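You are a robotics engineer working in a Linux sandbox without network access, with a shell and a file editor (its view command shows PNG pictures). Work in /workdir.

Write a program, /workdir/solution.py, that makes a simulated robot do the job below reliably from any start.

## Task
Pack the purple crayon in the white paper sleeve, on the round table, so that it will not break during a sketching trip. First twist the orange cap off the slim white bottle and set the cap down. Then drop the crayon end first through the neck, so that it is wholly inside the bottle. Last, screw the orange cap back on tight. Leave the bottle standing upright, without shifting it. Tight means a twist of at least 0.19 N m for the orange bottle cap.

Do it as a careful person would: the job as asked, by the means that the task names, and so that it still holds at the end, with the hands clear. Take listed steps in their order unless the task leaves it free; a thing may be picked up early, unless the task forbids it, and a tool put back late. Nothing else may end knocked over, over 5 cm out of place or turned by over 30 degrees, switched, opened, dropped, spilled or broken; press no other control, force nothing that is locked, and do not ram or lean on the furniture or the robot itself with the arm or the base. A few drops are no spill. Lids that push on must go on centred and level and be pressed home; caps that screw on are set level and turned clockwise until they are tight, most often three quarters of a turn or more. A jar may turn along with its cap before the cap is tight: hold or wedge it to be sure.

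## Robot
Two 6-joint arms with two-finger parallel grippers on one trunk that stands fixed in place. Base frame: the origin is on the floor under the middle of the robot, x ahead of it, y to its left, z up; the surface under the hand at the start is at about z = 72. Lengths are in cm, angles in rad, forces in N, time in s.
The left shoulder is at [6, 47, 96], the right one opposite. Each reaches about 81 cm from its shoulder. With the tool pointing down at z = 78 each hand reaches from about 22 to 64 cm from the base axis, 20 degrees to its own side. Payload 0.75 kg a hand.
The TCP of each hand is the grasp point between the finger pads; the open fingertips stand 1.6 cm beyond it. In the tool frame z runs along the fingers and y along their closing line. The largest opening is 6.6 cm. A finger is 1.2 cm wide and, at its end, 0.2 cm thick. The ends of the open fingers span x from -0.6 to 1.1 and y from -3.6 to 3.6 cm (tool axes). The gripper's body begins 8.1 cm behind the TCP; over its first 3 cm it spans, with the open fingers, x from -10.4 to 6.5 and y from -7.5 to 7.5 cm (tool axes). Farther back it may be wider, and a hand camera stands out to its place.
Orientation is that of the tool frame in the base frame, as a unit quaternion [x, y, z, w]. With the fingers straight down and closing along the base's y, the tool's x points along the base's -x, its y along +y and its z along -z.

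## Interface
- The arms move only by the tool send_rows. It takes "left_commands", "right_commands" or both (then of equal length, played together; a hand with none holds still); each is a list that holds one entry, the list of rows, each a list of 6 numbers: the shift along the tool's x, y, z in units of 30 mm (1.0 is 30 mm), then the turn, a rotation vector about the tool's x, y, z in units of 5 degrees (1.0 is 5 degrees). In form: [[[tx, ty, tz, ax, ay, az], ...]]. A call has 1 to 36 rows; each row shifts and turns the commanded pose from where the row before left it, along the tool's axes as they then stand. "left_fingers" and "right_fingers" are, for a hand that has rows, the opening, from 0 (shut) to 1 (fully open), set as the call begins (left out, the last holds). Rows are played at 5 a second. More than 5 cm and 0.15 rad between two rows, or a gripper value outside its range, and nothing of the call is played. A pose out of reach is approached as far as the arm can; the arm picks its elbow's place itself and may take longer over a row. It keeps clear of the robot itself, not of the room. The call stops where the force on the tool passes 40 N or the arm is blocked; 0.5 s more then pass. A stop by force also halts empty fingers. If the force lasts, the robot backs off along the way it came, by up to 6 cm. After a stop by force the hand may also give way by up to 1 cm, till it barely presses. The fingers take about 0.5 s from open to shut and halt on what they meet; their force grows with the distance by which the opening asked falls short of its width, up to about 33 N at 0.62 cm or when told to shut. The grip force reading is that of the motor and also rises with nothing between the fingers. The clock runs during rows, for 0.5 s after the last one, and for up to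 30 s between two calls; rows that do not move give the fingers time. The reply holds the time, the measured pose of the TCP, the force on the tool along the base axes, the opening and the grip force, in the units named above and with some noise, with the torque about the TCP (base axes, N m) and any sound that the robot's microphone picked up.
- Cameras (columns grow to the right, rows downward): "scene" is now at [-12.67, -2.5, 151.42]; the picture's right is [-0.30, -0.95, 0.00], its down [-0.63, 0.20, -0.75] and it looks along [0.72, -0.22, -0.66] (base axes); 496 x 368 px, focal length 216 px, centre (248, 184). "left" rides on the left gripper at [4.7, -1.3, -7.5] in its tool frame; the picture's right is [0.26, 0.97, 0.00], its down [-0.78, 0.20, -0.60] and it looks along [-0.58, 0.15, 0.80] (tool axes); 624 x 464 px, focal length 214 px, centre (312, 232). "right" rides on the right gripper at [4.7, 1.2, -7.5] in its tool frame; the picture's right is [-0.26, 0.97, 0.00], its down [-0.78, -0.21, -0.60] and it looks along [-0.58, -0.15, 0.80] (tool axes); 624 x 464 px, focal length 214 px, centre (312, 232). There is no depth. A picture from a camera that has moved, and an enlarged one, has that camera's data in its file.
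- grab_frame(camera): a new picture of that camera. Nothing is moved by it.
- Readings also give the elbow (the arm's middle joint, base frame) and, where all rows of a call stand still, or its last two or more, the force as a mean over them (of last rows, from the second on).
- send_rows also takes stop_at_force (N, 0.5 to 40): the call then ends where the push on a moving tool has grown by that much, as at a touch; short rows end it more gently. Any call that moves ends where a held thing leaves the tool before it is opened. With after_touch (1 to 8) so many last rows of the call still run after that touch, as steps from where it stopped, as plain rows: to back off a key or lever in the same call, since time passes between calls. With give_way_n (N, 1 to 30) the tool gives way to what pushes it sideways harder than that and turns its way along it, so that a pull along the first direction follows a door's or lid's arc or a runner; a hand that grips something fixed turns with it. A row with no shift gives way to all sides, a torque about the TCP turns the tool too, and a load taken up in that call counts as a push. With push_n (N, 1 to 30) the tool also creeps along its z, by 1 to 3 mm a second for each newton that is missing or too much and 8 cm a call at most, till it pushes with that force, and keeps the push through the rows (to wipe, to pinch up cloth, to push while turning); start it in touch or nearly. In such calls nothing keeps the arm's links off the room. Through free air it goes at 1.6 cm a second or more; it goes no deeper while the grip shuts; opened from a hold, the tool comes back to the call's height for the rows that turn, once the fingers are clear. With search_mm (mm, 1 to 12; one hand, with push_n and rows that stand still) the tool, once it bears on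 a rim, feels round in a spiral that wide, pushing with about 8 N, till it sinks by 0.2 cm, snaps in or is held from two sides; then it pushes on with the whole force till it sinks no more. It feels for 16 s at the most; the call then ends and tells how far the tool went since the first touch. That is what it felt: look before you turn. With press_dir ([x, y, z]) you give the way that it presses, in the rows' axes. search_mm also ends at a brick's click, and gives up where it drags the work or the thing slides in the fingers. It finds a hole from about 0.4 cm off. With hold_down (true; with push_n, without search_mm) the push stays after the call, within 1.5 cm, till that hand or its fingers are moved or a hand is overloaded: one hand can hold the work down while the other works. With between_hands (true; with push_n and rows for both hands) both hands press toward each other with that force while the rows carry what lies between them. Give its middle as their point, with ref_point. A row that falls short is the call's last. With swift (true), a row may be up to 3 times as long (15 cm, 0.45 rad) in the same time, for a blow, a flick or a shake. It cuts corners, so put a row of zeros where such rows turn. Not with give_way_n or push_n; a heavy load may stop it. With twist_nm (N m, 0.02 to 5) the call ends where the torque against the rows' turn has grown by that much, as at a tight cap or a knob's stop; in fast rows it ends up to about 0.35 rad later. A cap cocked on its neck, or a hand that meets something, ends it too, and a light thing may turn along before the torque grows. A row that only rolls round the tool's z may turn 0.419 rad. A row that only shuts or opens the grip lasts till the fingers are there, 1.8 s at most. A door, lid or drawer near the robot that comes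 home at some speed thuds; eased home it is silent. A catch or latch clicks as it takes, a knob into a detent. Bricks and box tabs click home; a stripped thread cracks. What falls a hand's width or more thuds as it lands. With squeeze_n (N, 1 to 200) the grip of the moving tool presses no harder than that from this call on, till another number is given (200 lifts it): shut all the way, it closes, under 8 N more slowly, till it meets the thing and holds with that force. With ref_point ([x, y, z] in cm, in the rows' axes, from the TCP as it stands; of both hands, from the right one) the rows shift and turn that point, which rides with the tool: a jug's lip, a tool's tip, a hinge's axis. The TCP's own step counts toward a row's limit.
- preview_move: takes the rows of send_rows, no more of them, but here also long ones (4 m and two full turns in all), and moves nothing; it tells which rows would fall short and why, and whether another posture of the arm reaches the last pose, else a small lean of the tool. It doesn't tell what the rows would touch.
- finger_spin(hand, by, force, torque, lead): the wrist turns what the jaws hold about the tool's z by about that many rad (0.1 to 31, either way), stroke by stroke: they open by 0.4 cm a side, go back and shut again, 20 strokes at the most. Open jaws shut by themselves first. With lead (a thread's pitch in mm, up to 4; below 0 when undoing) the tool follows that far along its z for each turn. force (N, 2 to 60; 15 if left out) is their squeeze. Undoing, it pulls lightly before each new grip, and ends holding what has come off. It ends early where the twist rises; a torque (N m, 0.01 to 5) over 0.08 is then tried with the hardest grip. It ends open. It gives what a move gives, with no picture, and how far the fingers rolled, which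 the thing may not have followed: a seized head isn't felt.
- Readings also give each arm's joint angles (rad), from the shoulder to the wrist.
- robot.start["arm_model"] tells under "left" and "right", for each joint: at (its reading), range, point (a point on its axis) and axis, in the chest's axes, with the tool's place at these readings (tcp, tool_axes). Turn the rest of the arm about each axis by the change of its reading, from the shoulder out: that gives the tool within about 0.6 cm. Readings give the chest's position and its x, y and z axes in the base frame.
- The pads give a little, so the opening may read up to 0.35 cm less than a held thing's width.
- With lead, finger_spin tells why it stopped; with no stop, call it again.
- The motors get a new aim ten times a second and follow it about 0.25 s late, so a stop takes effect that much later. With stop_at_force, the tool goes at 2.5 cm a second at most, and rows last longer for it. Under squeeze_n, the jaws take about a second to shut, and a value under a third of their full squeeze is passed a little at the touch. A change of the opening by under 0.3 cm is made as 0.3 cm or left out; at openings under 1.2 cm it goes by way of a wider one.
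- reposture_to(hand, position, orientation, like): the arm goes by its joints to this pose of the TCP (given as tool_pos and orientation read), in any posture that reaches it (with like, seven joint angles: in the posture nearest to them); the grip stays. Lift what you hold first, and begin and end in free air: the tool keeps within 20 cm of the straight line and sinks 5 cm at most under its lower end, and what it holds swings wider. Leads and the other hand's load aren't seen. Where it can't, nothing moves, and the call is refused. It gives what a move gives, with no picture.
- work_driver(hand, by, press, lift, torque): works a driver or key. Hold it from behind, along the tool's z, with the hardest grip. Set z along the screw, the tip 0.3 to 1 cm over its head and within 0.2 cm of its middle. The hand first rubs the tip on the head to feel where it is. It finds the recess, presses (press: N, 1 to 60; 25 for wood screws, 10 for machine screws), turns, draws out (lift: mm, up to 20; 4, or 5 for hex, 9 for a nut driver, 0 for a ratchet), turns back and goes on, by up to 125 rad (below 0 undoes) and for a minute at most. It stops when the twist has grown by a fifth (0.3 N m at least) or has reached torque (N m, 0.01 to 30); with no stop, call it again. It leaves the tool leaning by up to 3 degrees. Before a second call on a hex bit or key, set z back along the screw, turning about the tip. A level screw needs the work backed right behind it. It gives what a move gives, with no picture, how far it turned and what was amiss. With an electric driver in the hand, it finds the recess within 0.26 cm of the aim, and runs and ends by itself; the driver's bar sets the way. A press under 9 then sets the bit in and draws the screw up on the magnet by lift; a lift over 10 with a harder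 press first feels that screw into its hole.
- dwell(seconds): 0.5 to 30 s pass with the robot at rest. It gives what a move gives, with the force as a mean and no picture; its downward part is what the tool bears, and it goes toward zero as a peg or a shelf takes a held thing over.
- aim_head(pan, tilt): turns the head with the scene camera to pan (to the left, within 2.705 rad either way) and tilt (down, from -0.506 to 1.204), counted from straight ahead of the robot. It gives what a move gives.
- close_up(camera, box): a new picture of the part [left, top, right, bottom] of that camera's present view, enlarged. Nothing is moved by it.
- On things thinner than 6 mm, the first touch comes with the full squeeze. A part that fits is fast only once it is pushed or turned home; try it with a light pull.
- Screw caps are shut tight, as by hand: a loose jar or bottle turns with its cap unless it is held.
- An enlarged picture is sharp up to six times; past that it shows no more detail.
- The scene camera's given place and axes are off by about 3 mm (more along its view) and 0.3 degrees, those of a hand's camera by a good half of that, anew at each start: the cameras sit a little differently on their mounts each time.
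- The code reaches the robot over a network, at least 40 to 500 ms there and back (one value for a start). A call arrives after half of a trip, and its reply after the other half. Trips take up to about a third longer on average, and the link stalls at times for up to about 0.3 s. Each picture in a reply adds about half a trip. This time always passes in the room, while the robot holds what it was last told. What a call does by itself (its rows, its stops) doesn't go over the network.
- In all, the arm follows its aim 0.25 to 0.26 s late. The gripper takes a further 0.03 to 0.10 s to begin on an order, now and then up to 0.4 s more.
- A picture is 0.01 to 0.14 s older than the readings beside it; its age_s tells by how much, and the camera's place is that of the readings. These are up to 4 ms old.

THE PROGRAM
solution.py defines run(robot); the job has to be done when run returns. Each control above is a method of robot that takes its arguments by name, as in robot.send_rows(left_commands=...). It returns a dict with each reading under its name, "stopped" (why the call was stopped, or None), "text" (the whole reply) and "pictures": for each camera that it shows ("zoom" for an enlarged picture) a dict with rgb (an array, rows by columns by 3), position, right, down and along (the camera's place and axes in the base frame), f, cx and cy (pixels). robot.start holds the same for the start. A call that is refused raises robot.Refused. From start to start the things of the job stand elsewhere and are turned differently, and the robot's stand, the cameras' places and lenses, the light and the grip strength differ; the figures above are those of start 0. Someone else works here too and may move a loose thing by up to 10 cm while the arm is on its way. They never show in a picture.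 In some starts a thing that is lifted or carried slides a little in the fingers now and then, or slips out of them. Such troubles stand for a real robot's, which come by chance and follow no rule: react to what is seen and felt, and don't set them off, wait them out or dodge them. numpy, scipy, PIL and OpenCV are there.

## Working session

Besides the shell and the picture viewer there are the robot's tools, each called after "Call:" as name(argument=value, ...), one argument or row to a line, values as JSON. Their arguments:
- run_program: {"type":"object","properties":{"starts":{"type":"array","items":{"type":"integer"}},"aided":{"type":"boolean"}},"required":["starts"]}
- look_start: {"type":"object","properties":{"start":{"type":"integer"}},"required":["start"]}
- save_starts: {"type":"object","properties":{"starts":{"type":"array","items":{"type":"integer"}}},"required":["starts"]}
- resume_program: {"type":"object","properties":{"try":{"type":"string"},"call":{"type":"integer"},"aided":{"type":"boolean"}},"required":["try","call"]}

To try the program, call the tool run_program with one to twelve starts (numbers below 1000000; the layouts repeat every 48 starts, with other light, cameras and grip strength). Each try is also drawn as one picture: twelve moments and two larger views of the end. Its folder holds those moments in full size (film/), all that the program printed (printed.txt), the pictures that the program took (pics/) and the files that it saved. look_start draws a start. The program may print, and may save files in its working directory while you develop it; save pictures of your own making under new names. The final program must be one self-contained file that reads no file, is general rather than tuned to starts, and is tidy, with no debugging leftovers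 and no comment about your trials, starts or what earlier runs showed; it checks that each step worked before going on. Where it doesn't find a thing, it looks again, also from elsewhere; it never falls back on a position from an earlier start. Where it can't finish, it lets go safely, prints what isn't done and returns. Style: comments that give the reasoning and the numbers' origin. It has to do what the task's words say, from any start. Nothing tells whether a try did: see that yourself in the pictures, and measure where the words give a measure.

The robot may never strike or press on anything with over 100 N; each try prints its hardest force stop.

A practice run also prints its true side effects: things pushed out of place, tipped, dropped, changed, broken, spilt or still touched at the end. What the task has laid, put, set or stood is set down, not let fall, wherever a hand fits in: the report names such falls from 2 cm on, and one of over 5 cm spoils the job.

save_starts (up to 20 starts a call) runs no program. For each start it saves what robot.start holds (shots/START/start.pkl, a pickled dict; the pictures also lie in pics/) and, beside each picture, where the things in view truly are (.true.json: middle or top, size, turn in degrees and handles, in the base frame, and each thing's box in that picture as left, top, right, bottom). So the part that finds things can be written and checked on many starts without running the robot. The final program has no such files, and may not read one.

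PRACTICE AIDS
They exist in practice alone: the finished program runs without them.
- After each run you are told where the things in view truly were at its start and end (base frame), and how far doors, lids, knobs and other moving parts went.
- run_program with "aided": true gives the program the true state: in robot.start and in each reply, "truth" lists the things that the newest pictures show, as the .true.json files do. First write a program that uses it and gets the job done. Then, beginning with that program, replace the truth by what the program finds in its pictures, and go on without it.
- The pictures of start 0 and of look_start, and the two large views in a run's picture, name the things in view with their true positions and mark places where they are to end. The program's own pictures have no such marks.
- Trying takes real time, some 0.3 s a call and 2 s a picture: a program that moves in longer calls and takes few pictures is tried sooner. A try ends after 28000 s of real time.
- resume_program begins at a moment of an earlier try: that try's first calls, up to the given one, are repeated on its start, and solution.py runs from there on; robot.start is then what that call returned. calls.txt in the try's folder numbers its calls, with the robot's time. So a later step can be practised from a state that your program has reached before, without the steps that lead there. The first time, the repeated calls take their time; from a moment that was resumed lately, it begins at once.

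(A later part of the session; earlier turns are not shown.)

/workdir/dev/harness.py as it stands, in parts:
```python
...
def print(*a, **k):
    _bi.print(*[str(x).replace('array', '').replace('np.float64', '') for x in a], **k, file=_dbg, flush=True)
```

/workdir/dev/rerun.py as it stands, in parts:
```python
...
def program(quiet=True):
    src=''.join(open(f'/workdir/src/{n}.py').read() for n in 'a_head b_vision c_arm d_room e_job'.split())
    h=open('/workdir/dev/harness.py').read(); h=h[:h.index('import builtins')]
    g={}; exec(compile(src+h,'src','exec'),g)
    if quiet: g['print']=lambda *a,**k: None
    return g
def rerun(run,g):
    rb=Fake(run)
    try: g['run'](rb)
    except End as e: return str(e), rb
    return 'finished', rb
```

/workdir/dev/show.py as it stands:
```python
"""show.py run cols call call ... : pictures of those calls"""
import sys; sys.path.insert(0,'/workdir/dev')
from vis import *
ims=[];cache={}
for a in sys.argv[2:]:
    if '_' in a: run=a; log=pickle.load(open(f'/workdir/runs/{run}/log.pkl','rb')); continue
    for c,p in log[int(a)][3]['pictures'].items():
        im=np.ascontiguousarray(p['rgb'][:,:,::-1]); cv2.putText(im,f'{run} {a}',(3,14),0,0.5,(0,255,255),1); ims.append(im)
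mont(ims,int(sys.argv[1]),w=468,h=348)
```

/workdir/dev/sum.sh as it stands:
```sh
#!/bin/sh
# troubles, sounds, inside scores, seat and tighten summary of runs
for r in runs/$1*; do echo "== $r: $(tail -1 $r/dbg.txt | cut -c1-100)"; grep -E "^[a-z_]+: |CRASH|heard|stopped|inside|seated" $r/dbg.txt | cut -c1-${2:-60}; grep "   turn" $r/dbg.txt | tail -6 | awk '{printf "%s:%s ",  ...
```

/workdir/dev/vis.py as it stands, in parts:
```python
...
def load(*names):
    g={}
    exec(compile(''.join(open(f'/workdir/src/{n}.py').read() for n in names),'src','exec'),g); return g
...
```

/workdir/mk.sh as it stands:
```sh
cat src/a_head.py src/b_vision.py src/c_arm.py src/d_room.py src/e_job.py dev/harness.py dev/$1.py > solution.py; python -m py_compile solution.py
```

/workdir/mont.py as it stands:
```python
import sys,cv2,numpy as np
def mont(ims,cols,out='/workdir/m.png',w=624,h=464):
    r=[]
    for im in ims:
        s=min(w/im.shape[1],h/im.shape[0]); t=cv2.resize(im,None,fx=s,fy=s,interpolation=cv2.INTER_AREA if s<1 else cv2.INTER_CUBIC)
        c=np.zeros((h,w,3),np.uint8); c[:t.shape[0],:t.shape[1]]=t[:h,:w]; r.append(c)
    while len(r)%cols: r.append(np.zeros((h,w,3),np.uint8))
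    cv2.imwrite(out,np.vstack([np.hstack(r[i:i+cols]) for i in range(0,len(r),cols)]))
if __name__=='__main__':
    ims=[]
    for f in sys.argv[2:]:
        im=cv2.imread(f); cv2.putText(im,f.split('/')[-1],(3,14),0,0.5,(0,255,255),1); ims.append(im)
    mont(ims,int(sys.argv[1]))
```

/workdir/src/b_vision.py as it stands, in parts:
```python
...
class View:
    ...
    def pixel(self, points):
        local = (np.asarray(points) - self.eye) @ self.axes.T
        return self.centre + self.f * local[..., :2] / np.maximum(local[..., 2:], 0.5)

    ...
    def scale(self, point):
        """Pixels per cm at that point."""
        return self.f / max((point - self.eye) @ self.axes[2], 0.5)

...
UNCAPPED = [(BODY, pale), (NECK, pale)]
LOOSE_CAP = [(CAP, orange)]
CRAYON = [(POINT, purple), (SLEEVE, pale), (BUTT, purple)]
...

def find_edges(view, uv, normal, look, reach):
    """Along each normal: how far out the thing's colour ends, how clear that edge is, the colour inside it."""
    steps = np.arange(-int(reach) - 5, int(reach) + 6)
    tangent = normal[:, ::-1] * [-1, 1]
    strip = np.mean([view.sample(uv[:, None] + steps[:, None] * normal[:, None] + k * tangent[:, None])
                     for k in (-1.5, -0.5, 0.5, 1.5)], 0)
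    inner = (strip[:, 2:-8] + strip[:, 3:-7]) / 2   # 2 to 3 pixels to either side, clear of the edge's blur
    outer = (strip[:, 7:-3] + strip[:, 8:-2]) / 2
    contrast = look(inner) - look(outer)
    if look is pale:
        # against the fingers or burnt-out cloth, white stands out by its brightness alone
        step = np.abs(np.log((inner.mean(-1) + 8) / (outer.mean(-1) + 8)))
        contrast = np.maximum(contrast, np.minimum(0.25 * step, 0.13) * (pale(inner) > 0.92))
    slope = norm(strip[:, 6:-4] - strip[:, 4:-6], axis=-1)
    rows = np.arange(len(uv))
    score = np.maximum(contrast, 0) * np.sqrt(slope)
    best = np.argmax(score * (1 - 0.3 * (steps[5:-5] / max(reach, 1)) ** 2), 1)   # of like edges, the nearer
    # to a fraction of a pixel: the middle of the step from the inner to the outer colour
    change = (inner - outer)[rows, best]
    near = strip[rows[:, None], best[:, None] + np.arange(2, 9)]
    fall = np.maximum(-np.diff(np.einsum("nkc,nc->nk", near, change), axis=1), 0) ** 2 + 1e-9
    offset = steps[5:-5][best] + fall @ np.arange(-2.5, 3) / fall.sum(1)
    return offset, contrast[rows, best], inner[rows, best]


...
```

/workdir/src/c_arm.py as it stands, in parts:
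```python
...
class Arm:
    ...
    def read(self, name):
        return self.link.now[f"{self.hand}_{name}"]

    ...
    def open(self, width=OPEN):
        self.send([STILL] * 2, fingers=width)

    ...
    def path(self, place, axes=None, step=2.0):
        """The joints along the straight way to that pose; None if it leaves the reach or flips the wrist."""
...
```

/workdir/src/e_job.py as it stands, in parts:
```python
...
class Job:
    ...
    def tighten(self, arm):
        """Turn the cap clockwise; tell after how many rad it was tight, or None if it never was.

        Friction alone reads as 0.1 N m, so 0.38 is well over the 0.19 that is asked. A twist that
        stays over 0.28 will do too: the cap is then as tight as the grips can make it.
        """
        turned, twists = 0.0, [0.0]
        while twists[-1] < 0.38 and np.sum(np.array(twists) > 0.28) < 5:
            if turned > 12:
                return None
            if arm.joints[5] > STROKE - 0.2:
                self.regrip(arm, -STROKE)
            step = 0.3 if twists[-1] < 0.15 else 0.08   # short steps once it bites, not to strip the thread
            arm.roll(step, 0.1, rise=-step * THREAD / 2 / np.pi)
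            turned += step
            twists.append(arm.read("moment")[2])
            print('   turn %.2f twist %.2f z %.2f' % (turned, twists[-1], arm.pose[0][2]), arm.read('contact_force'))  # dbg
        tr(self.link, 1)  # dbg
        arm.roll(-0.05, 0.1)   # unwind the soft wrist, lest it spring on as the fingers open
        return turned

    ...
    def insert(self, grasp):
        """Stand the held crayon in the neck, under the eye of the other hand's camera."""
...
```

```bash
cd /workdir && grep -B16 -A10 "was stopped" runs/065_start171/dbg.txt | cut -c1-210; grep -E "^#|truth" runs/065_start162/dbg.txt | cut -c1-150
```

```text
  travel right [ 0.73  0.37  1.51 -0.32  1.1  -1.15] stops 2 1.0 [4.  3.8 4.  4.  4. ]
  sight right (([-0.05, -0.06, -0.04]), ([ 0.2, -0. ]), ([0.84, 0.67])) [ 1.6 -0.3  0.6 -3.4 -0.2  0.9] [ 0.2   0.01 -0.18]
  travel right [ 0.22  0.33  1.51  0.45  1.26 -0.71] stops 2 1.2 [4. 4. 4. 4. 4.]
  sight right (([-0.09,  0.11,  0.01]), ([-0.1, -0.4]), ([1., 1.])) [ 1.6 -0.2  0.6 -3.4 -0.3  1. ] [ 0.22  0.01 -0.29]
  travel right [ 0.5  -0.06  2.29  0.16  0.29 -0.15] stops 2 1.6 [4. 4. 4. 4. 4.]
  sight right (([-0.28, -0.09, -0.04]), ([-0.5, -0.2]), ([1.  , 0.99])) [ 1.6 -0.2  0.5 -3.4 -0.2  1. ] [ 0.19  0.   -0.26]
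  travel right [ 0.44 -0.52  2.12  0.06  1.54 -0.02] stops 2 1.6 [4. 4. 4. 4. 4.]
    locate 2 (([ 48.97, -19.22,  72.  ]), ([1., 1.]))
  travel right [ 0.72  0.83  1.28  0.69  0.4  -0.87] stops 2 1.2 [4. 4. 4. 4. 4.]
    locate 3 (([50.94,  9.75, 72.54]), ([0.85, 1.  , 0.93]))
    settle right [-0.09  0.02  0.23] [ 0.17 -0.28  0.13]
    locate 3 (([50.97,  9.86, 72.57]), ([0.75, 0.99, 1.  ]))
    settle right [ 0.06 -0.07 -0.05] [-0.3   0.01 -0.18]
    sink [0.14 0.04 0.37] [-4.6, -3.7, 2.2]
    sink [0.29 0.22 0.69] [3.0, 1.8, 0.9]
  #32 send_rows stopped in row 6 (right hand): the force on the tool passed its limit at 40 N (the readings are from after the stop); the commanded pose is now the measured one ['stopped in row 6 (right hand): 
uncap: the right arm was stopped: stopped in row 6 (right hand): the force on the tool passed its limit at 40 N (the readings are from after the stop); the commanded pose is now the measured one
  travel right [ 0.44 -0.52  2.12  0.06  1.54 -0.02] stops 2 1.6 [4. 4. 4. 4. 4.]
    locate 2 (([ 48.96, -19.21,  72.  ]), ([1., 1.]))
    locate 3 (([53.92,  9.85, 72.42]), ([1., 1., 1.]))
draw in right 2.8333333333333335 36 -20 5.0 [-7.45 -2.92  0.  ]
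  travel right [0.77 0.94 1.01 0.25 0.58 2.82] stops 3 1.2 [4. 4. 4. 4. 4.]
    locate 3 (([53.79,  9.98, 72.47]), ([0.97, 1.  , 1.  ]))
    settle right [-0.11 -0.09 -0.5 ] [-0.45  0.29  0.22]
    locate 3 (([53.76,  9.96, 72.56]), ([0.95, 1.  , 1.  ]))
    settle right [-0.02 -0.1   0.06] [-0.19 -0.14 -0.05]
    sink [0.23 0.1  0.45] [-14.2, -12.6, 5.5]
#30 hold right t 37.1 pos [ 56.07 -24.39  81.33] F [-1.1, -0.7, 2.8] M [-0.15, 0.39, 0.01] w 2.83 33.0 q [0.394, 0.649, 0.0, 2.002, 0.047, -0.641, 0.0
   truth [('empty ', [56.4, -24.7, 79.6], 24.0, 0), ('orange', [56.4, -24.7, 86.7], 24.0, 0), ('crayon', [50.2, 5.9, 72.4], 136.0, 0)]
#36 carried right t 47.7 pos [ 47.25 -13.29  81.25] F [-4.3, -4.2, 4.0] M [0.17, -0.25, 0.03] w 2.83 33.2 q [0.656, 0.634, 0.0, 2.073, 0.054, -0.716, 
   truth [('empty ', [47.7, -13.4, 79.5], 38.0, 0), ('orange', [47.8, -13.4, 86.6], 38.0, 0), ('crayon', [50.2, 5.9, 72.4], 136.0, 0)]
#66 hold left t 88.2 pos [ 47.42 -13.    81.41] F [-5.1, 10.1, 6.6] M [0.38, 0.22, -0.05] w 2.76 32.8 q [0.965, 1.157, 0.0, 1.084, -0.014, -0.532, -0.
   truth [('empty ', [47.8, -13.4, 79.6], 38.0, 1), ('orange', [47.8, -13.3, 86.7], 38.0, 1), ('crayon', [50.2, 5.9, 72.4], 136.0, 0)]
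#74 cap right t 99.1 pos [ 47.52 -13.15  87.69] F [2.7, 2.9, 1.7] M [-0.31, 0.24, 0.03] w 2.94 33.4 q [0.656, 0.737, 0.0, 1.051, 0.051, 1.368, 2.796]
   truth [('empty ', [47.8, -13.5, 79.7], 38.0, 1), ('orange', [47.8, -13.4, 86.8], 38.0, 1), ('crayon', [50.2, 5.9, 72.4], 136.0, 0)]
#79 broke right t 105.8 pos [ 47.46 -13.13  87.66] F [-19.9, -14.8, 0.1] M [0.4, -0.45, -0.1] w 2.94 33.1 q [0.654, 0.737, 0.0, 1.051, 0.054, 1.37, 2.
   truth [('empty ', [47.8, -13.5, 79.6], 38.0, 1), ('orange', [47.8, -13.3, 86.7], 71.0, 1), ('crayon', [50.2, 5.9, 72.4], 136.0, 0)]
#84 undone right t 116.6 pos [ 47.62 -13.16  88.36] F [-0.8, -1.4, 1.0] M [-0.27, 0.18, -0.01] w 2.97 32.6 q [0.656, 0.737, 0.0, 1.026, 0.047, 1.396, 
   truth [('empty ', [47.8, -13.4, 79.5], 38.0, 1), ('orange', [47.8, -13.4, 87.3], 31.0, 1), ('crayon', [50.2, 5.9, 72.4], 136.0, 0)]
#86 lifted right t 119.0 pos [ 47.76 -13.1   89.4 ] F [2.2, 1.8, -1.2] M [0.06, -0.07, 0.02] w 2.97 33.1 q [0.656, 0.735, 0.0, 0.993, 0.045, 1.431, -2
#86  left t 119.0 pos [ 47.46 -13.08  81.38] F [-0.4, 1.6, 2.1] M [-0.06, 0.02, 0.03] w 2.73 33.3 q [0.967, 1.164, 0.0, 1.077, -0.007, -0.536, -0.019]
   truth [('empty ', [47.8, -13.4, 79.5], 38.0, 1), ('orange', [47.9, -13.4, 88.3], 31.0, 1), ('crayon', [50.2, 5.9, 72.4], 136.0, 0)]
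   truth [('empty ', [47.7, -13.6, 79.5], 38.0, 0), ('orange', [55.1, -26.9, 73.2], 13.0, 0), ('crayon', [50.2, 5.9, 72.4], 136.0, 0)]
#135 crayon left t 179.4 pos [54.04 12.04 73.68] F [-3.4, 1.7, 2.4] M [-0.01, -0.17, 0.01] w 0.7 23.3 q [0.606, 0.927, 0.0, 1.26, 0.126, 0.565, 2.84]
   truth [('empty ', [47.7, -13.6, 79.5], 38.0, 0), ('crayon', [55.3, 11.0, 72.4], 135.0, 126)]
   truth [('empty ', [47.7, -13.6, 79.5], 38.0, 0), ('orange', [55.1, -26.9, 73.2], 13.0, 0), ('crayon', [47.7, -13.3, 96.7], 108.0, 89)]
   truth [('empty ', [47.7, -13.6, 79.5], 38.0, 0), ('orange', [55.1, -26.9, 73.2], 13.0, 0), ('crayon', [47.8, -13.5, 93.0], 35.0, 90)]
   truth [('empty ', [47.7, -13.6, 79.5], 38.0, 0), ('orange', [55.1, -26.9, 73.2], 13.0, 0), ('crayon', [47.8, -13.7, 90.1], 85.0, 90)]
#155 inserted left t 204.5 pos [ 46.38 -13.06  89.79] F [2.9, -7.1, -2.5] M [0.14, -0.14, 0.27] w 0.7 23.5 q [1.119, 0.984, 0.0, 0.93, -1.377, 0.55, 1
   truth [('empty ', [47.7, -13.6, 79.5], 38.0, 0), ('orange', [55.1, -26.9, 73.2], 13.0, 0), ('crayon', [47.7, -13.8, 88.6], 94.0, 89)]
#180 hold left t 237.1 pos [ 47.54 -13.08  81.57] F [-11.1, 17.3, 7.8] M [0.25, 0.08, -0.04] w 2.76 33.3 q [0.965, 1.157, 0.0, 1.077, -0.007, -0.522, 
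   truth [('empty ', [47.9, -13.5, 79.6], 38.0, 1), ('orange', [55.1, -26.9, 73.2], 13.0, 0), ('crayon', [48.0, -13.8, 77.2], 46.0, 89)]
#187 cap picked right t 246.5 pos [ 54.92 -26.49  74.05] F [7.7, 2.5, -0.1] M [-0.05, 0.33, 0.03] w 2.97 32.9 q [0.368, 0.913, 0.0, 1.199, 0.052, 1.02
   truth [('empty ', [47.9, -13.7, 79.8], 38.0, 1), ('orange', [55.1, -26.8, 73.2], 12.0, 1), ('crayon', [48.0, -14.0, 77.3], 59.0, 89)]
   truth [('empty ', [47.9, -13.7, 79.8], 38.0, 1), ('orange', [46.0, -14.8, 92.3], 29.0, 1), ('crayon', [48.0, -14.0, 77.3], 61.0, 89)]
   truth [('empty ', [47.9, -13.7, 79.7], 38.0, 1), ('orange', [47.8, -13.6, 88.9], 29.0, 2), ('crayon', [48.0, -14.0, 77.3], 62.0, 89)]
#198 seated 13.50 right t 261.1 pos [ 47.75 -13.16  87.72] F [2.3, 3.4, 4.2] M [-0.02, -0.17, 0.02] w 2.97 33.0 q [0.654, 0.744, 0.0, 1.037, 0.044, 1.
   truth [('empty ', [47.9, -13.6, 79.5], 38.0, 2), ('orange', [48.0, -13.4, 86.9], 29.0, 1), ('crayon', [47.9, -13.9, 77.0], 69.0, 89)]
   truth [('empty ', [47.6, -13.0, 79.6], 9.0, 1), ('orange', [47.6, -12.9, 86.7], 88.0, 1), ('crayon', [47.4, -13.2, 77.1], 38.0, 89)]
   truth [('empty ', [47.4, -13.1, 79.5], 9.0, 0), ('orange', [47.4, -13.1, 86.6], 89.0, 0), ('crayon', [47.3, -13.3, 77.0], 11.0, 90)]
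#242 hold right t 328.5 pos [ 47.19 -12.69  81.49] F [-3.8, -3.1, 6.3] M [-0.25, 0.36, -0.07] w 2.73 33.1 q [0.665, 0.627, 0.0, 2.059, 0.051, -0.684, 
   truth [('empty ', [47.5, -13.0, 79.7], 9.0, 1), ('orange', [47.4, -13.0, 86.8], 88.0, 1), ('crayon', [47.4, -13.2, 77.2], -156.0, 90)]
#249 carried right t 340.7 pos [ 56.43 -24.21  81.28] F [-4.9, -0.4, 5.0] M [-0.11, 0.26, -0.1] w 2.73 32.6 q [0.394, 0.668, 0.0, 1.991, 0.044, -0.677
   truth [('empty ', [56.6, -24.6, 79.5], -7.0, 0), ('orange', [56.6, -24.6, 86.6], 73.0, 0), ('crayon', [56.4, -24.8, 77.0], 57.0, 90)]
   truth [('empty ', [56.6, -24.7, 79.5], -7.0, 0), ('orange', [56.6, -24.7, 86.6], 73.0, 0), ('crayon', [56.4, -24.8, 77.0], -95.0, 90)]
```

```bash
cd /workdir && grep -E "draw in|   turn" runs/065_start162/dbg.txt | tail -12 | cut -c1-90; grep -E "draw in|^#.*crayon" runs/065_start171/dbg.txt | cut -c1-200; python - <<'EOF'
import pickle,numpy as np
L=pickle.load(open('/workdir/runs/065_start171/log.pkl','rb'))
for i in range(26,36):
    e=L[i]; r=e[3]
    print(i,e[0],{k:v for k,v in e[2].items() if 'commands' not in k and k not in('like','orientation','position')},r.get('right_tool_pos'),r.get('right_contact_force'),r.get('right_moment'),r.get('right_grip_width'),r.get('right_grip_force'),r.get('right_joint angles'))
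print(L[32][3]['text'][:900])
EOF
python dev/show.py 2 065_start171 28 32; ls runs/065_start171/pics | grep png | sed -n 12,24p | tr '\n' ' '
```

```text
   turn 3.30 twist 0.06 z 87.45 [-5.6, -4.1, -0.7]
   turn 3.60 twist 0.08 z 87.44 [-1.9, -0.8, -0.9]
   turn 3.90 twist 0.11 z 87.43 [-3.2, -2.6, 0.4]
   turn 4.20 twist 0.10 z 87.42 [4.3, 3.1, 1.5]
   turn 4.50 twist 0.21 z 87.38 [4.0, 4.0, -0.2]
   turn 4.58 twist 0.27 z 87.39 [-7.3, -6.0, 0.5]
   turn 4.66 twist 0.33 z 87.39 [-4.8, -3.6, 0.6]
   turn 4.74 twist 0.34 z 87.40 [-7.9, -5.7, -0.9]
   turn 4.82 twist 0.36 z 87.42 [-3.6, -2.3, -0.1]
   turn 4.90 twist 0.37 z 87.43 [-7.9, -5.0, -0.8]
   turn 4.98 twist 0.14 z 87.41 [4.7, 4.8, 0.8]
   turn 5.28 twist 0.41 z 87.36 [13.3, 14.1, 4.7]
draw in right 5.625 -42 -40 5.0 [-7.42 -3.    0.  ]
draw in right 2.8333333333333335 36 -20 5.0 [-7.45 -2.92  0.  ]
#48 crayon right t 63.7 pos [51.82  2.55 73.72] F [-7.4, -6.3, 4.2] M [0.28, -0.3, -0.04] w 0.65 25.9 q [0.764, 1.105, 0.0, 0.967, 0.323, 0.449, 2.73]
#152 crayon right t 199.7 pos [46.32  2.23 73.78] F [0.7, 1.1, 2.5] M [-0.26, 0.23, 0.09] w 0.7 15.5 q [0.836, 0.995, 0.0, 1.152, 0.213, 0.461, 2.869]
26 close_up {'camera': 'right', 'box': [202, 70, 396, 213]} None None None None None None
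27 send_rows {'right_fingers': 0.6179089791446304} [52.87, 2.4, 77.76] [-13.3, -10.2, 3.1] [0.17, -0.19, -0.17] 4.11 0.1 [0.737, 1.026, 0.0, 1.037, 0.641, 0.44, -0.826]
28 send_rows {} [53.04, 2.35, 75.32] [-5.4, -4.5, 2.0] [0.07, -0.18, -0.09] 4.11 0.0 [0.737, 1.08, 0.0, 1.009, 0.656, 0.417, -0.841]
29 send_rows {} [53.15, 2.43, 74.35] [-4.6, -3.7, 2.2] [0.0, 0.07, 0.01] 4.11 0.0 [0.737, 1.107, 0.0, 0.998, 0.698, 0.4, -0.887]
30 send_rows {} [53.3, 2.61, 74.37] [3.0, 1.8, 0.9] [-0.05, 0.11, 0.09] 4.11 0.0 [0.737, 1.114, 0.0, 0.988, 0.707, 0.398, -0.895]
31 send_rows {'squeeze_n': 10, 'right_fingers': 0.0} [53.35, 2.68, 74.53] [-3.0, -1.8, 3.6] [0.2, -0.26, -0.15] 1.2 8.7 [0.737, 1.112, 0.0, 0.984, 0.702, 0.396, -0.89]
32 send_rows {} [53.39, 2.7, 74.66] [-7.7, -6.6, 2.9] [0.03, 0.02, 0.01] 0.94 7.8 [0.737, 1.112, 0.0, 0.983, 0.693, 0.398, -0.887]
33 send_rows {'right_fingers': 1.0} [53.38, 2.69, 74.68] [9.5, 7.1, -2.0] [-0.11, 0.3, 0.18] 6.6 0.1 [0.737, 1.11, 0.0, 0.983, 0.693, 0.4, -0.881]
34 send_rows {} [53.55, 3.03, 83.67] [8.6, 7.8, -3.2] [-0.03, -0.14, -0.04] 6.6 0.2 [0.737, 0.941, 0.0, 1.012, 0.571, 0.501, -0.737]
35 reposture_to {'hand': 'right'} [24.24, -37.11, 103.94] [9.8, 5.2, 4.1] [0.22, -0.27, 0.0] 6.6 0.0 [0.44, -0.497, 0.0, 2.112, 0.059, 1.536, -0.019]
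time_s: 38.9
left_tool_pos: [24.06, 37.96, 103.82]
left_orientation: [0.229, 0.973, 0.0, -0.005]
left_contact_force: [-1.7, -1.1, -0.9]
left_mean force: [2.66, -1.73, 0.27]
left_moment: [0.13, -0.01, 0.02]
left_grip_width: 6.6
left_grip_force: 0.0
left_joint angles: [0.463, -0.513, 0.0, 2.126, 0.002, 1.539, 0.0]
left_elbow: [-2.51, 51.3, 125.11]
right_tool_pos: [53.39, 2.7, 74.66]
right_orientation: [-0.472, 0.798, 0.202, 0.316]
right_contact_force: [-7.7, -6.6, 2.9]
right_mean force: [-2.06, -1.05, 2.66]
right_moment: [0.03, 0.02, 0.01]
right_grip_width: 0.94
right_grip_force: 7.8
right_joint angles: [0.737, 1.112, 0.0, 0.983, 0.693, 0.398, -0.887]
right_elbow: [27.92, -27.21, 103.99]
right joints allow a turn about the tool's z of: [3.84, -2.094]
chest position: [0.0, 0.02, 96.0]
chest axes: [[1.0, 0.0, 0.0001], [0.0, 1.0, 0.0], [-0.0001, 0.0, 1.0]]
head pan, tilt: [0.031, 0.859]
stops
016_zoom.png 018_zoom.png 021_zoom.png 024_zoom.png 027_zoom.png 029_zoom.png 042_zoom.png 043_zoom.png 044_scene.png 047_zoom.png 050_zoom.png 058_scene.png 064_scene.png Traceback (most recent call last):
  File "/workdir/dev/show.py", line 9, in <module>
    mont(ims,int(sys.argv[1]),w=468,h=348)
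    ~~~~^^^^^^^^^^^^^^^^^^^^^^^^^^^^^^^^^^
  File "/workdir/mont.py", line 8, in mont
    cv2.imwrite(out,np.vstack([np.hstack(r[i:i+cols]) for i in range(0,len(r),cols)]))
                    ~~~~~~~~~^^^^^^^^^^^^^^^^^^^^^^^^^^^^^^^^^^^^^^^^^^^^^^^^^^^^^^^^
    return _nx.concatenate(arrs, 0, dtype=dtype, casting=casting)
           ~~~~~~~~~~~~~~~^^^^^^^^^^^^^^^^^^^^^^^^^^^^^^^^^^^^^^^
ValueError: need at least one array to concatenate
```

```bash
cd /workdir && python - <<'EOF'
p='src/e_job.py'
s=open(p).read()
old="""        while twists[-1] < 0.38 and np.sum(np.array(twists) > 0.28) < 5:
"""
new="""        while twists[-1] < 0.38 and np.sum(np.array(twists) > 0.28) < 4:
"""
assert old in s; s=s.replace(old,new)
old="""            step = 0.3 if twists[-1] < 0.15 else 0.08   # short steps once it bites, not to strip the thread
"""
new="""            # short steps once it bites, so as neither to strip the thread nor to take the bottle along
            step = 0.08 if twists[-1] > 0.15 or max(twists) > 0.25 else 0.3
"""
assert old in s; s=s.replace(old,new)
open(p,'w').write(s)
EOF
grep -h "   turn" runs/06[1-5]*/dbg.txt | awk '{if ($2<4.0) {n++; if ($4>m) m=$4; if ($4>0.15) k++}} END {print n, "free-running max", m, "over .15:", k}'
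for f in runs/06[0-5]*/dbg.txt; do grep "   turn" $f | awk '{t=$4; if (t>0.28) c++; if (!d && (c>=4 && t<0.38)) {d=1; print "count stop at", $2, t, FILENAME}}' ; done; sh mk.sh blind
```

```text
567 free-running max 0.17 over .15: 6
count stop at 4.82 0.33 -
count stop at 4.90 0.35 -
count stop at 4.90 0.37 -
count stop at 4.82 0.37 -
```

Call:
run_program(
  starts=[78,172],
  aided=true,
)

```text
start 78: the program ran to its end; ended at 439 s after 293 calls; force stops 0; side effects: none; picture: runs/066_start78/film.png
truly, at the start (base frame, cm): empty varnish bottle middle [61.1, -18.5, 79.5], turned 114.0 degrees; crayon middle [42.9, 10.1, 72.4], turned -142.0 degrees; orange bottle cap middle [61.1, -18.5, 86.6], turned 114.0 degrees
truly, at the end (base frame, cm): empty varnish bottle middle [61.2, -18.3, 79.5], turned 110.0 degrees; crayon middle [60.5, -18.2, 77.0], turned 75.0 degrees; white bottle cap middle [33.5, -43.6, 73.1], turned -135.0 degrees; water tub middle [43.3, -62.5, 78.2], turned -153.0 degrees; orange bottle cap middle [61.2, -18.3, 86.6], turned -163.0 degrees
truly, parts that move: charcoal box tray slides from 0 (shut) to 82 (open) mm: 0 at the start, 0 to 0 on the way, 0 at the end

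start 172: the program ran to its end; ended at 478 s after 305 calls; force stops 0; side effects: none; picture: runs/066_start172/film.png
truly, at the start (base frame, cm): empty varnish bottle middle [34.9, -19.3, 79.5], turned -38.0 degrees; crayon middle [31.8, -5.0, 72.4], turned 64.0 degrees; orange bottle cap middle [34.9, -19.3, 86.6], turned -38.0 degrees; white bottle cap middle [30.0, -40.0, 73.1], turned -135.0 degrees; narrow white paintbrush middle [62.2, 11.1, 79.2], turned -157.0 degrees; black round paintbrush middle [67.0, 8.5, 84.4], turned -153.0 degrees; capped round paintbrush middle [68.4, 10.0, 85.7], turned -147.0 degrees
truly, at the end (base frame, cm): empty varnish bottle middle [35.0, -19.1, 79.5], turned -24.0 degrees; crayon middle [34.8, -18.9, 77.0], turned -170.0 degrees; white bottle cap middle [30.0, -40.0, 73.1], turned -135.0 degrees; water tub middle [39.8, -59.0, 78.2], turned -153.0 degrees; orange bottle cap middle [45.6, -33.1, 73.2], turned -52.0 degrees
truly, parts that move: charcoal box tray slides from 0 (shut) to 82 (open) mm: 0 at the start, 0 to 0 on the way, 0 at the end
```

```bash
cd /workdir && sh dev/sum.sh 066 100 | grep -v "heard: thud" | cut -c1-200; awk '/== done drop/{f=1} f' runs/066_start172/dbg.txt | cut -c1-190 | head -70
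```

```text
== runs/066_start172: Not done: screw the cap on tight
    inside [0.38 0.35 0.4  0.42 0.4 ]
    inside [0.94 0.92 0.9  0.83 0.65]
recap: the cap is not where it was
recap: the cap is not where it was
recap: the cap is not where it was
recap: the cap is not where it was
recap: the cap is not where it was
put_back: the bottle is not yet in its place

== runs/066_start78: Done.
    inside [0.35 0.35 0.35 0.35 0.35]
pack: the crayon is not where it was
    inside [0.33 0.33 0.4  0.33 0.31]
    inside [0.9  1.   1.   0.96 0.69]
#238 seated 13.59 right t 347.7 pos [ 49.01 -12.05  87.6 ] F [-8.6, -7.8, -2.0] M [0.45, -0.34, 0.01
3.60:0.08 3.90:0.10 4.20:0.04 4.50:0.26 4.58:0.32 4.66:0.42 
== done drop the crayon in
  travel right [ 0.71 -0.48  2.17  0.01  1.19 -0.07] stops 2 1.6 [4. 4. 4. 4. 4.]
    locate 2 (([ 34.52, -19.6 ,  72.  ]), ([0.  , 0.94]))
    locate 2 (([ 34.53, -19.6 ,  72.  ]), ([0.91, 0.61]))
  travel right [ 0.47 -0.51  2.1  -0.01  1.56 -0.  ] stops 2 1.6 [4. 4. 4. 4. 4.]
  travel right [ 0.29 -0.42  2.13  0.01  1.17 -0.06] stops 2 1.6 [4. 4. 4. 4. 4.]
    locate 1 (([ 45.08, -33.27,  72.  ]), ([0.8]))
  travel right [ 0.47 -0.51  2.1  -0.01  1.56 -0.  ] stops 2 1.6 [4. 4. 4. 4. 4.]
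  travel left [-1.18  0.88  1.68  0.05 -0.86 -0.01] stops 2 1.2 [4.  4.  4.  3.3 4. ]
    settle left [-0.14  0.09  0.25] [ 0.17 -0.1  -0.21]
#161 hold left t 238.7 pos [ 34.62 -19.67  81.63] F [-6.3, 17.3, 6.4] M [-0.14, -0.13, -0.08] w 2.68 29.9 q [1.18, 1.115, 0.0, 1.155, -0.052, -0.572, 0.017]
   truth [('empty ', [34.9, -19.2, 79.6], -29.0, 1), ('orange', [45.6, -33.1, 73.2], -52.0, 0), ('crayon', [34.7, -19.0, 77.1], 35.0, 90)]
  travel right [ 0.34  0.49  1.8  -0.01  0.86 -2.8 ] stops 2 1.6 [4. 4. 4. 4. 4.]
    locate 1 (([ 45.27, -33.26,  71.96]), ([0.69]))
recap: the cap is not where it was
  travel right [ 0.47 -0.51  2.1  -0.01  1.56 -0.  ] stops 2 1.6 [4. 4. 4. 4. 4.]
  travel left [-0.48 -0.54  2.15  0.05  1.52 -0.01] stops 2 1.2 [3.9 4.  4.  3.4 4. ]
  travel right [ 0.71 -0.48  2.17  0.01  1.19 -0.07] stops 2 1.6 [4. 4. 4. 4. 4.]
    locate 2 (([ 34.49, -19.77,  72.  ]), ([0.  , 0.98]))
    locate 2 (([ 34.5 , -19.77,  72.  ]), ([0.98, 0.6 ]))
  travel right [ 0.47 -0.51  2.1  -0.01  1.56 -0.  ] stops 2 1.6 [4. 4. 4. 4. 4.]
  travel right [ 0.29 -0.42  2.13  0.01  1.17 -0.06] stops 2 1.6 [4. 4. 4. 4. 4.]
    locate 1 (([ 45.09, -33.25,  72.  ]), ([0.73]))
  travel right [ 0.47 -0.51  2.1  -0.01  1.56 -0.  ] stops 2 1.6 [4. 4. 4. 4. 4.]
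  travel left [-1.18  0.88  1.67  0.05 -0.85 -0.01] stops 2 1.2 [4.  4.  4.  3.3 4. ]
    settle left [-0.05 -0.01  0.23] [ 0.11  0.06 -0.16]
#183 hold left t 274.9 pos [ 34.6  -19.82  81.48] F [-5.4, 15.9, 5.8] M [-0.06, -0.09, -0.07] w 2.68 29.9 q [1.182, 1.122, 0.0, 1.143, -0.047, -0.567, 0.01]
   truth [('empty ', [34.9, -19.4, 79.5], -29.0, 1), ('orange', [45.6, -33.1, 73.2], -52.0, 0), ('crayon', [34.7, -19.1, 77.0], 21.0, 90)]
  travel right [ 0.34  0.49  1.8  -0.01  0.86 -2.8 ] stops 2 1.6 [4. 4. 4. 4. 4.]
    locate 1 (([ 45.26, -33.25,  71.97]), ([0.61]))
recap: the cap is not where it was
  travel right [ 0.47 -0.51  2.1  -0.01  1.56 -0.  ] stops 2 1.6 [4. 4. 4. 4. 4.]
  travel left [-0.48 -0.54  2.15  0.05  1.52 -0.01] stops 2 1.2 [3.8 4.  4.  3.4 4. ]
  travel right [ 0.71 -0.49  2.18  0.01  1.19 -0.07] stops 2 1.6 [4. 4. 4. 4. 4.]
    locate 2 (([ 34.53, -19.84,  72.  ]), ([0.  , 0.96]))
    locate 2 (([ 34.53, -19.84,  72.  ]), ([0.96, 0.75]))
  travel right [ 0.47 -0.51  2.1  -0.01  1.56 -0.  ] stops 2 1.6 [4. 4. 4. 4. 4.]
  travel right [ 0.29 -0.42  2.13  0.01  1.17 -0.06] stops 2 1.6 [4. 4. 4. 4. 4.]
    locate 1 (([ 45.1, -33.3,  72. ]), ([0.8]))
  travel right [ 0.47 -0.51  2.1  -0.01  1.56 -0.  ] stops 2 1.6 [4. 4. 4. 4. 4.]
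  travel left [-1.18  0.88  1.67  0.05 -0.85 -0.01] stops 2 1.2 [4.  4.  4.  3.4 4. ]
    settle left [0.14 0.02 0.32] [-0.04 -0.05  0.24]
#205 hold left t 310.9 pos [ 34.44 -19.96  81.63] F [-6.3, 15.6, 7.6] M [0.44, 0.13, 0.01] w 2.71 29.8 q [1.183, 1.122, 0.0, 1.14, -0.056, -0.567, 0.016]
   truth [('empty ', [34.7, -19.6, 79.7], -29.0, 0), ('orange', [45.6, -33.1, 73.2], -52.0, 0), ('crayon', [34.6, -19.3, 77.2], 99.0, 90)]
  travel right [ 0.34  0.49  1.8  -0.01  0.86 -2.8 ] stops 2 1.6 [4. 4. 4. 4. 4.]
    locate 1 (([ 45.29, -33.24,  72.01]), ([0.59]))
recap: the cap is not where it was
  travel right [ 0.47 -0.51  2.1  -0.01  1.56 -0.  ] stops 2 1.6 [4. 4. 4. 4. 4.]
  travel left [-0.48 -0.54  2.15  0.05  1.52 -0.01] stops 2 1.2 [4.  4.  4.  3.5 4. ]
  travel right [ 0.7  -0.49  2.18  0.01  1.19 -0.07] stops 2 1.6 [4. 4. 4. 4. 4.]
    locate 2 (([ 34.57, -20.08,  72.  ]), ([0.  , 0.96]))
    locate 2 (([ 34.58, -20.08,  72.  ]), ([0.96, 0.54]))
  travel right [ 0.47 -0.51  2.1  -0.01  1.56 -0.  ] stops 2 1.6 [4. 4. 4. 4. 4.]
  travel right [ 0.29 -0.42  2.13  0.01  1.17 -0.06] stops 2 1.6 [4. 4. 4. 4. 4.]
    locate 1 (([ 45.11, -33.25,  72.  ]), ([0.8]))
  travel right [ 0.47 -0.51  2.1  -0.01  1.56 -0.  ] stops 2 1.6 [4. 4. 4. 4. 4.]
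  travel left [-1.18  0.89  1.66  0.05 -0.84 -0.01] stops 2 1.2 [4.  4.  4.  3.4 4. ]
    settle left [ 0.04 -0.02  0.34] [-0.28  0.06  0.04]
#227 hold left t 346.9 pos [ 34.65 -20.18  81.73] F [-6.4, 16.7, 7.8] M [0.51, 0.03, -0.08] w 2.7 30.5 q [1.182, 1.131, 0.0, 1.121, -0.054, -0.555, 0.017]
   truth [('empty ', [34.9, -19.8, 79.7], -29.0, 1), ('orange', [45.6, -33.1, 73.2], -52.0, 0), ('crayon', [34.8, -19.5, 77.2], 51.0, 90)]
  travel right [ 0.34  0.49  1.8  -0.01  0.86 -2.8 ] stops 2 1.6 [4. 4. 4. 4. 4.]
    locate 1 (([ 45.29, -33.24,  71.98]), ([0.55]))
recap: the cap is not where it was
  travel right [ 0.47 -0.51  2.1  -0.01  1.56 -0.  ] stops 2 1.6 [4. 4. 4. 4. 4.]
  travel left [-0.48 -0.54  2.15  0.05  1.52 -0.01] stops 2 1.2 [3.9 4.  4.  3.5 4. ]
  travel right [ 0.7  -0.49  2.18  0.01  1.19 -0.07] stops 2 1.6 [4. 4. 4. 4. 4.]
    locate 2 (([ 34.59, -20.32,  72.  ]), ([0.  , 0.98]))
    locate 2 (([ 34.59, -20.31,  72.  ]), ([0.98, 0.67]))
  travel right [ 0.47 -0.51  2.1  -0.01  1.56 -0.  ] stops 2 1.6 [4. 4. 4. 4. 4.]
  travel right [ 0.29 -0.42  2.13  0.01  1.17 -0.06] stops 2 1.6 [4. 4. 4. 4. 4.]
```

```bash
cd /workdir && ls runs/066_start172/pics | grep png | tr '\n' ' ' | cut -c300-900; echo; sed -n 152,168p runs/066_start172/calls.txt | cut -c1-50; grep -h "locate 1" runs/06[0-5]*/dbg.txt | sed 's/.*(\[\([0-9.]*\) *\]))/\1/' | sort -n | awk '{a[NR]=$1} END {for (i=1;i<=NR;i+=int(NR/30)) printf "%s ", a[i]; print NR}'
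```

```text
.png 076_scene.png 083_scene.png 085_scene.png 105_zoom.png 108_zoom.png 113_zoom.png 116_zoom.png 120_zoom.png 123_zoom.png 125_scene.png 127_zoom.png 129_zoom.png 139_scene.png 146_zoom.png 148_zoom.png 149_scene.png 151_zoom.png 153_zoom.png 154_scene.png 156_zoom.png 157_scene.png 159_scene.png 168_zoom.png 172_zoom.png 175_zoom.png 179_zoom.png 181_scene.png 189_scene.png 191_zoom.png 200_zoom.png 203_zoom.png 205_scene.png 212_scene.png 214_zoom.png 223_zoom.png 226_zoom.png 228_scene.png 235_scene.png 237_zoom.png 246_zoom.png 249_zoom.png 251_scene.png 258_scene.png 260_zoom.png 269_zoo

152 224.5 s reposture_to
153 224.7 s close_up
154 226.2 s reposture_to
155 226.4 s grab_frame
156 228.8 s reposture_to
157 231.1 s reposture_to
158 233.1 s send_rows
159 235.4 s send_rows
160 237.8 s send_rows
161 238.7 s send_rows
162 238.9 s grab_frame
163 242.1 s reposture_to
164 242.3 s close_up
165 244.8 s send_rows
166 247.8 s reposture_to
167 249.1 s send_rows
168 251.5 s send_rows
0.73 0.81 0.84 0.86 0.88 0.9 0.92 0.94 0.96 0.97 0.97 0.98 1. 1. 1. 1. 1. 1. 1. 1. 1. 1. 1. 1. 1. 1. 1. 1. 1. 1. 1. 1. 1. 229
```

```bash
cd /workdir && cat > dev/an78.py <<'EOF'
import sys; sys.path.insert(0,'/workdir/dev'); sys.path.insert(0,'/workdir')
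from rerun import *
from mont import mont
run=sys.argv[1]
g=program(); orig=g['locate']; ims=[]; keep=[]
_i=g['Scene'].__init__
def i2(s,l): _i(s,l); s.dazzled=len(sys.argv)>2
g['Scene'].__init__=i2
def wrap(view,parts,middle,radius,rise=0.01,hidden=None):
    r=orig(view,parts,middle,radius,rise,hidden)
    if parts is g['LOOSE_CAP']:
        fits=[g['fit'](view,b,a,parts,1.2,(1.5,rise,0.03),hidden) for b,a in g['search'](view,parts,middle,radius,2)]
        s=max(filter(None,fits),key=lambda s:s.share.mean(),default=None)
        if s is not None:
            im=np.uint8(view.rgb[...,::-1]).copy()
            pl,n,p=g['outline'](view,s.base,s.axis,parts,hidden); uv=view.pixel(pl)
            off,con,col=g['find_edges'](view,uv,n,g['orange'],3)
            for u,o,c in zip(uv,off,con): cv2.circle(im,tuple(np.int32(u.round())),1,(0,255,0) if c>0.066 and abs(o)<1.5 else ((0,0,255) if c<=0.066 else (255,0,255)),-1)
            c=np.int32(view.pixel(s.base+[0,0,1.2])); h=int(3.2*view.scale(s.base))
            im=cv2.copyMakeBorder(im,h,h,h,h,cv2.BORDER_CONSTANT)[c[1]:c[1]+2*h,c[0]:c[0]+2*h]
            im=cv2.resize(im,(440,440)); cv2.putText(im,'%.2f'%s.share[0],(5,20),0,0.7,(0,255,255),2); ims.append(im)
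    return r
g['locate']=wrap
print(rerun(run,g)[0],len(ims))
sel=ims[-4:]
cv2.imwrite('/workdir/m.png',np.vstack([np.hstack(sel[:2]),np.hstack(sel[2:])]))
EOF
python dev/an78.py 066_start172 blind
```

```text
finished 11
```

View /workdir/m.png

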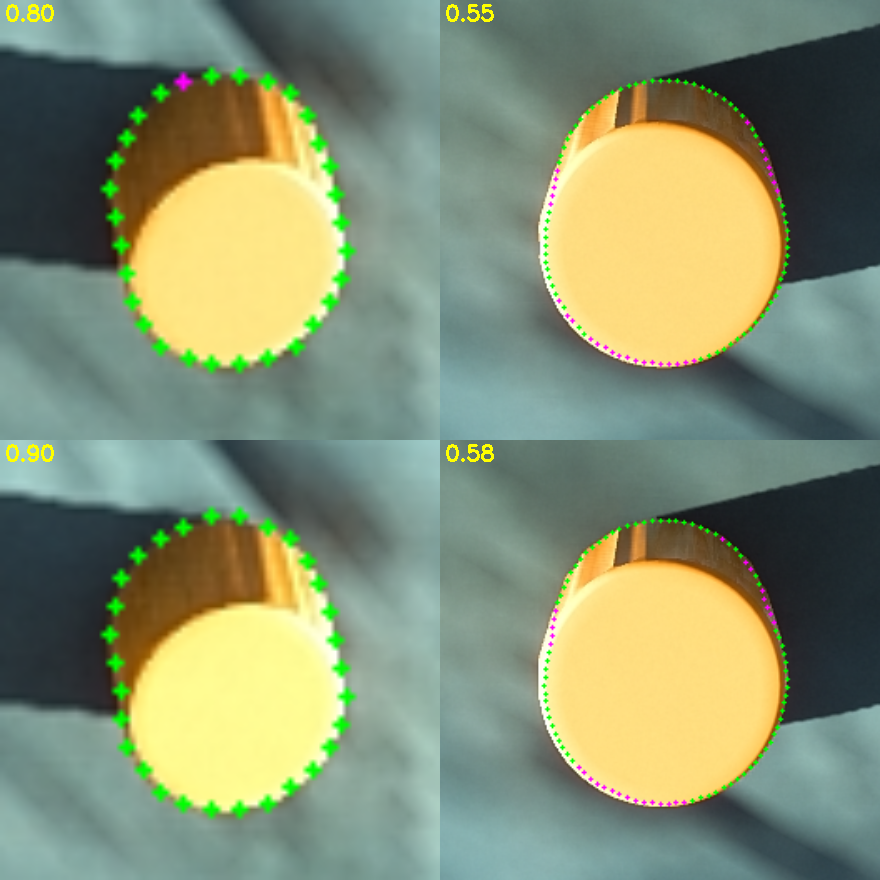

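```bash
cd /workdir && cat > dev/an79.py <<'EOF'
import re, glob, sys, numpy as np
S={}
for f in [f for p in sys.argv[1:] for f in glob.glob(f'runs/{p}*/dbg.txt')]:
    for l in open(f):
        v=[np.array(x.replace(',',' ').split(),float) for x in re.findall(r'\[([-0-9., e]*)\]',l)] if l.startswith(('  see ','  seat ','  watch ','  sight ')) else None
        if not v: continue
        if l.startswith('  see '): S.setdefault('see cap',[]).append(v[2][0])
        if l.startswith('  seat '): S.setdefault('seat cap',[]).append(v[-2][0]); S.setdefault('seat body',[]).append(v[-1][0])
        if l.startswith('  watch '): S.setdefault('watch',[]).append(v[1].mean())
        if l.startswith('  sight ') and len(v)==5: S.setdefault('sight min',[]).append(v[2].min())
for k,a in S.items(): print(k.ljust(10),len(a),np.sort(a)[:6],np.percentile(a,[5,25,50]).round(2))
EOF
python dev/an79.py 04 05 06
```

```text
sight min  1104 [0.48 0.48 0.49 0.5  0.51 0.51] [0.57 0.7  0.95]
see cap    192 [0.53 0.54 0.64 0.67 0.71 0.71] [0.74 0.82 0.86]
watch      459 [0.535 0.585 0.64  0.65  0.66  0.665] [0.74 0.82 0.87]
seat cap   199 [0.55 0.58 0.62 0.68 0.7  0.74] [0.78 0.92 0.98]
seat body  199 [0.56 0.58 0.58 0.59 0.6  0.62] [0.66 0.78 0.81]
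```

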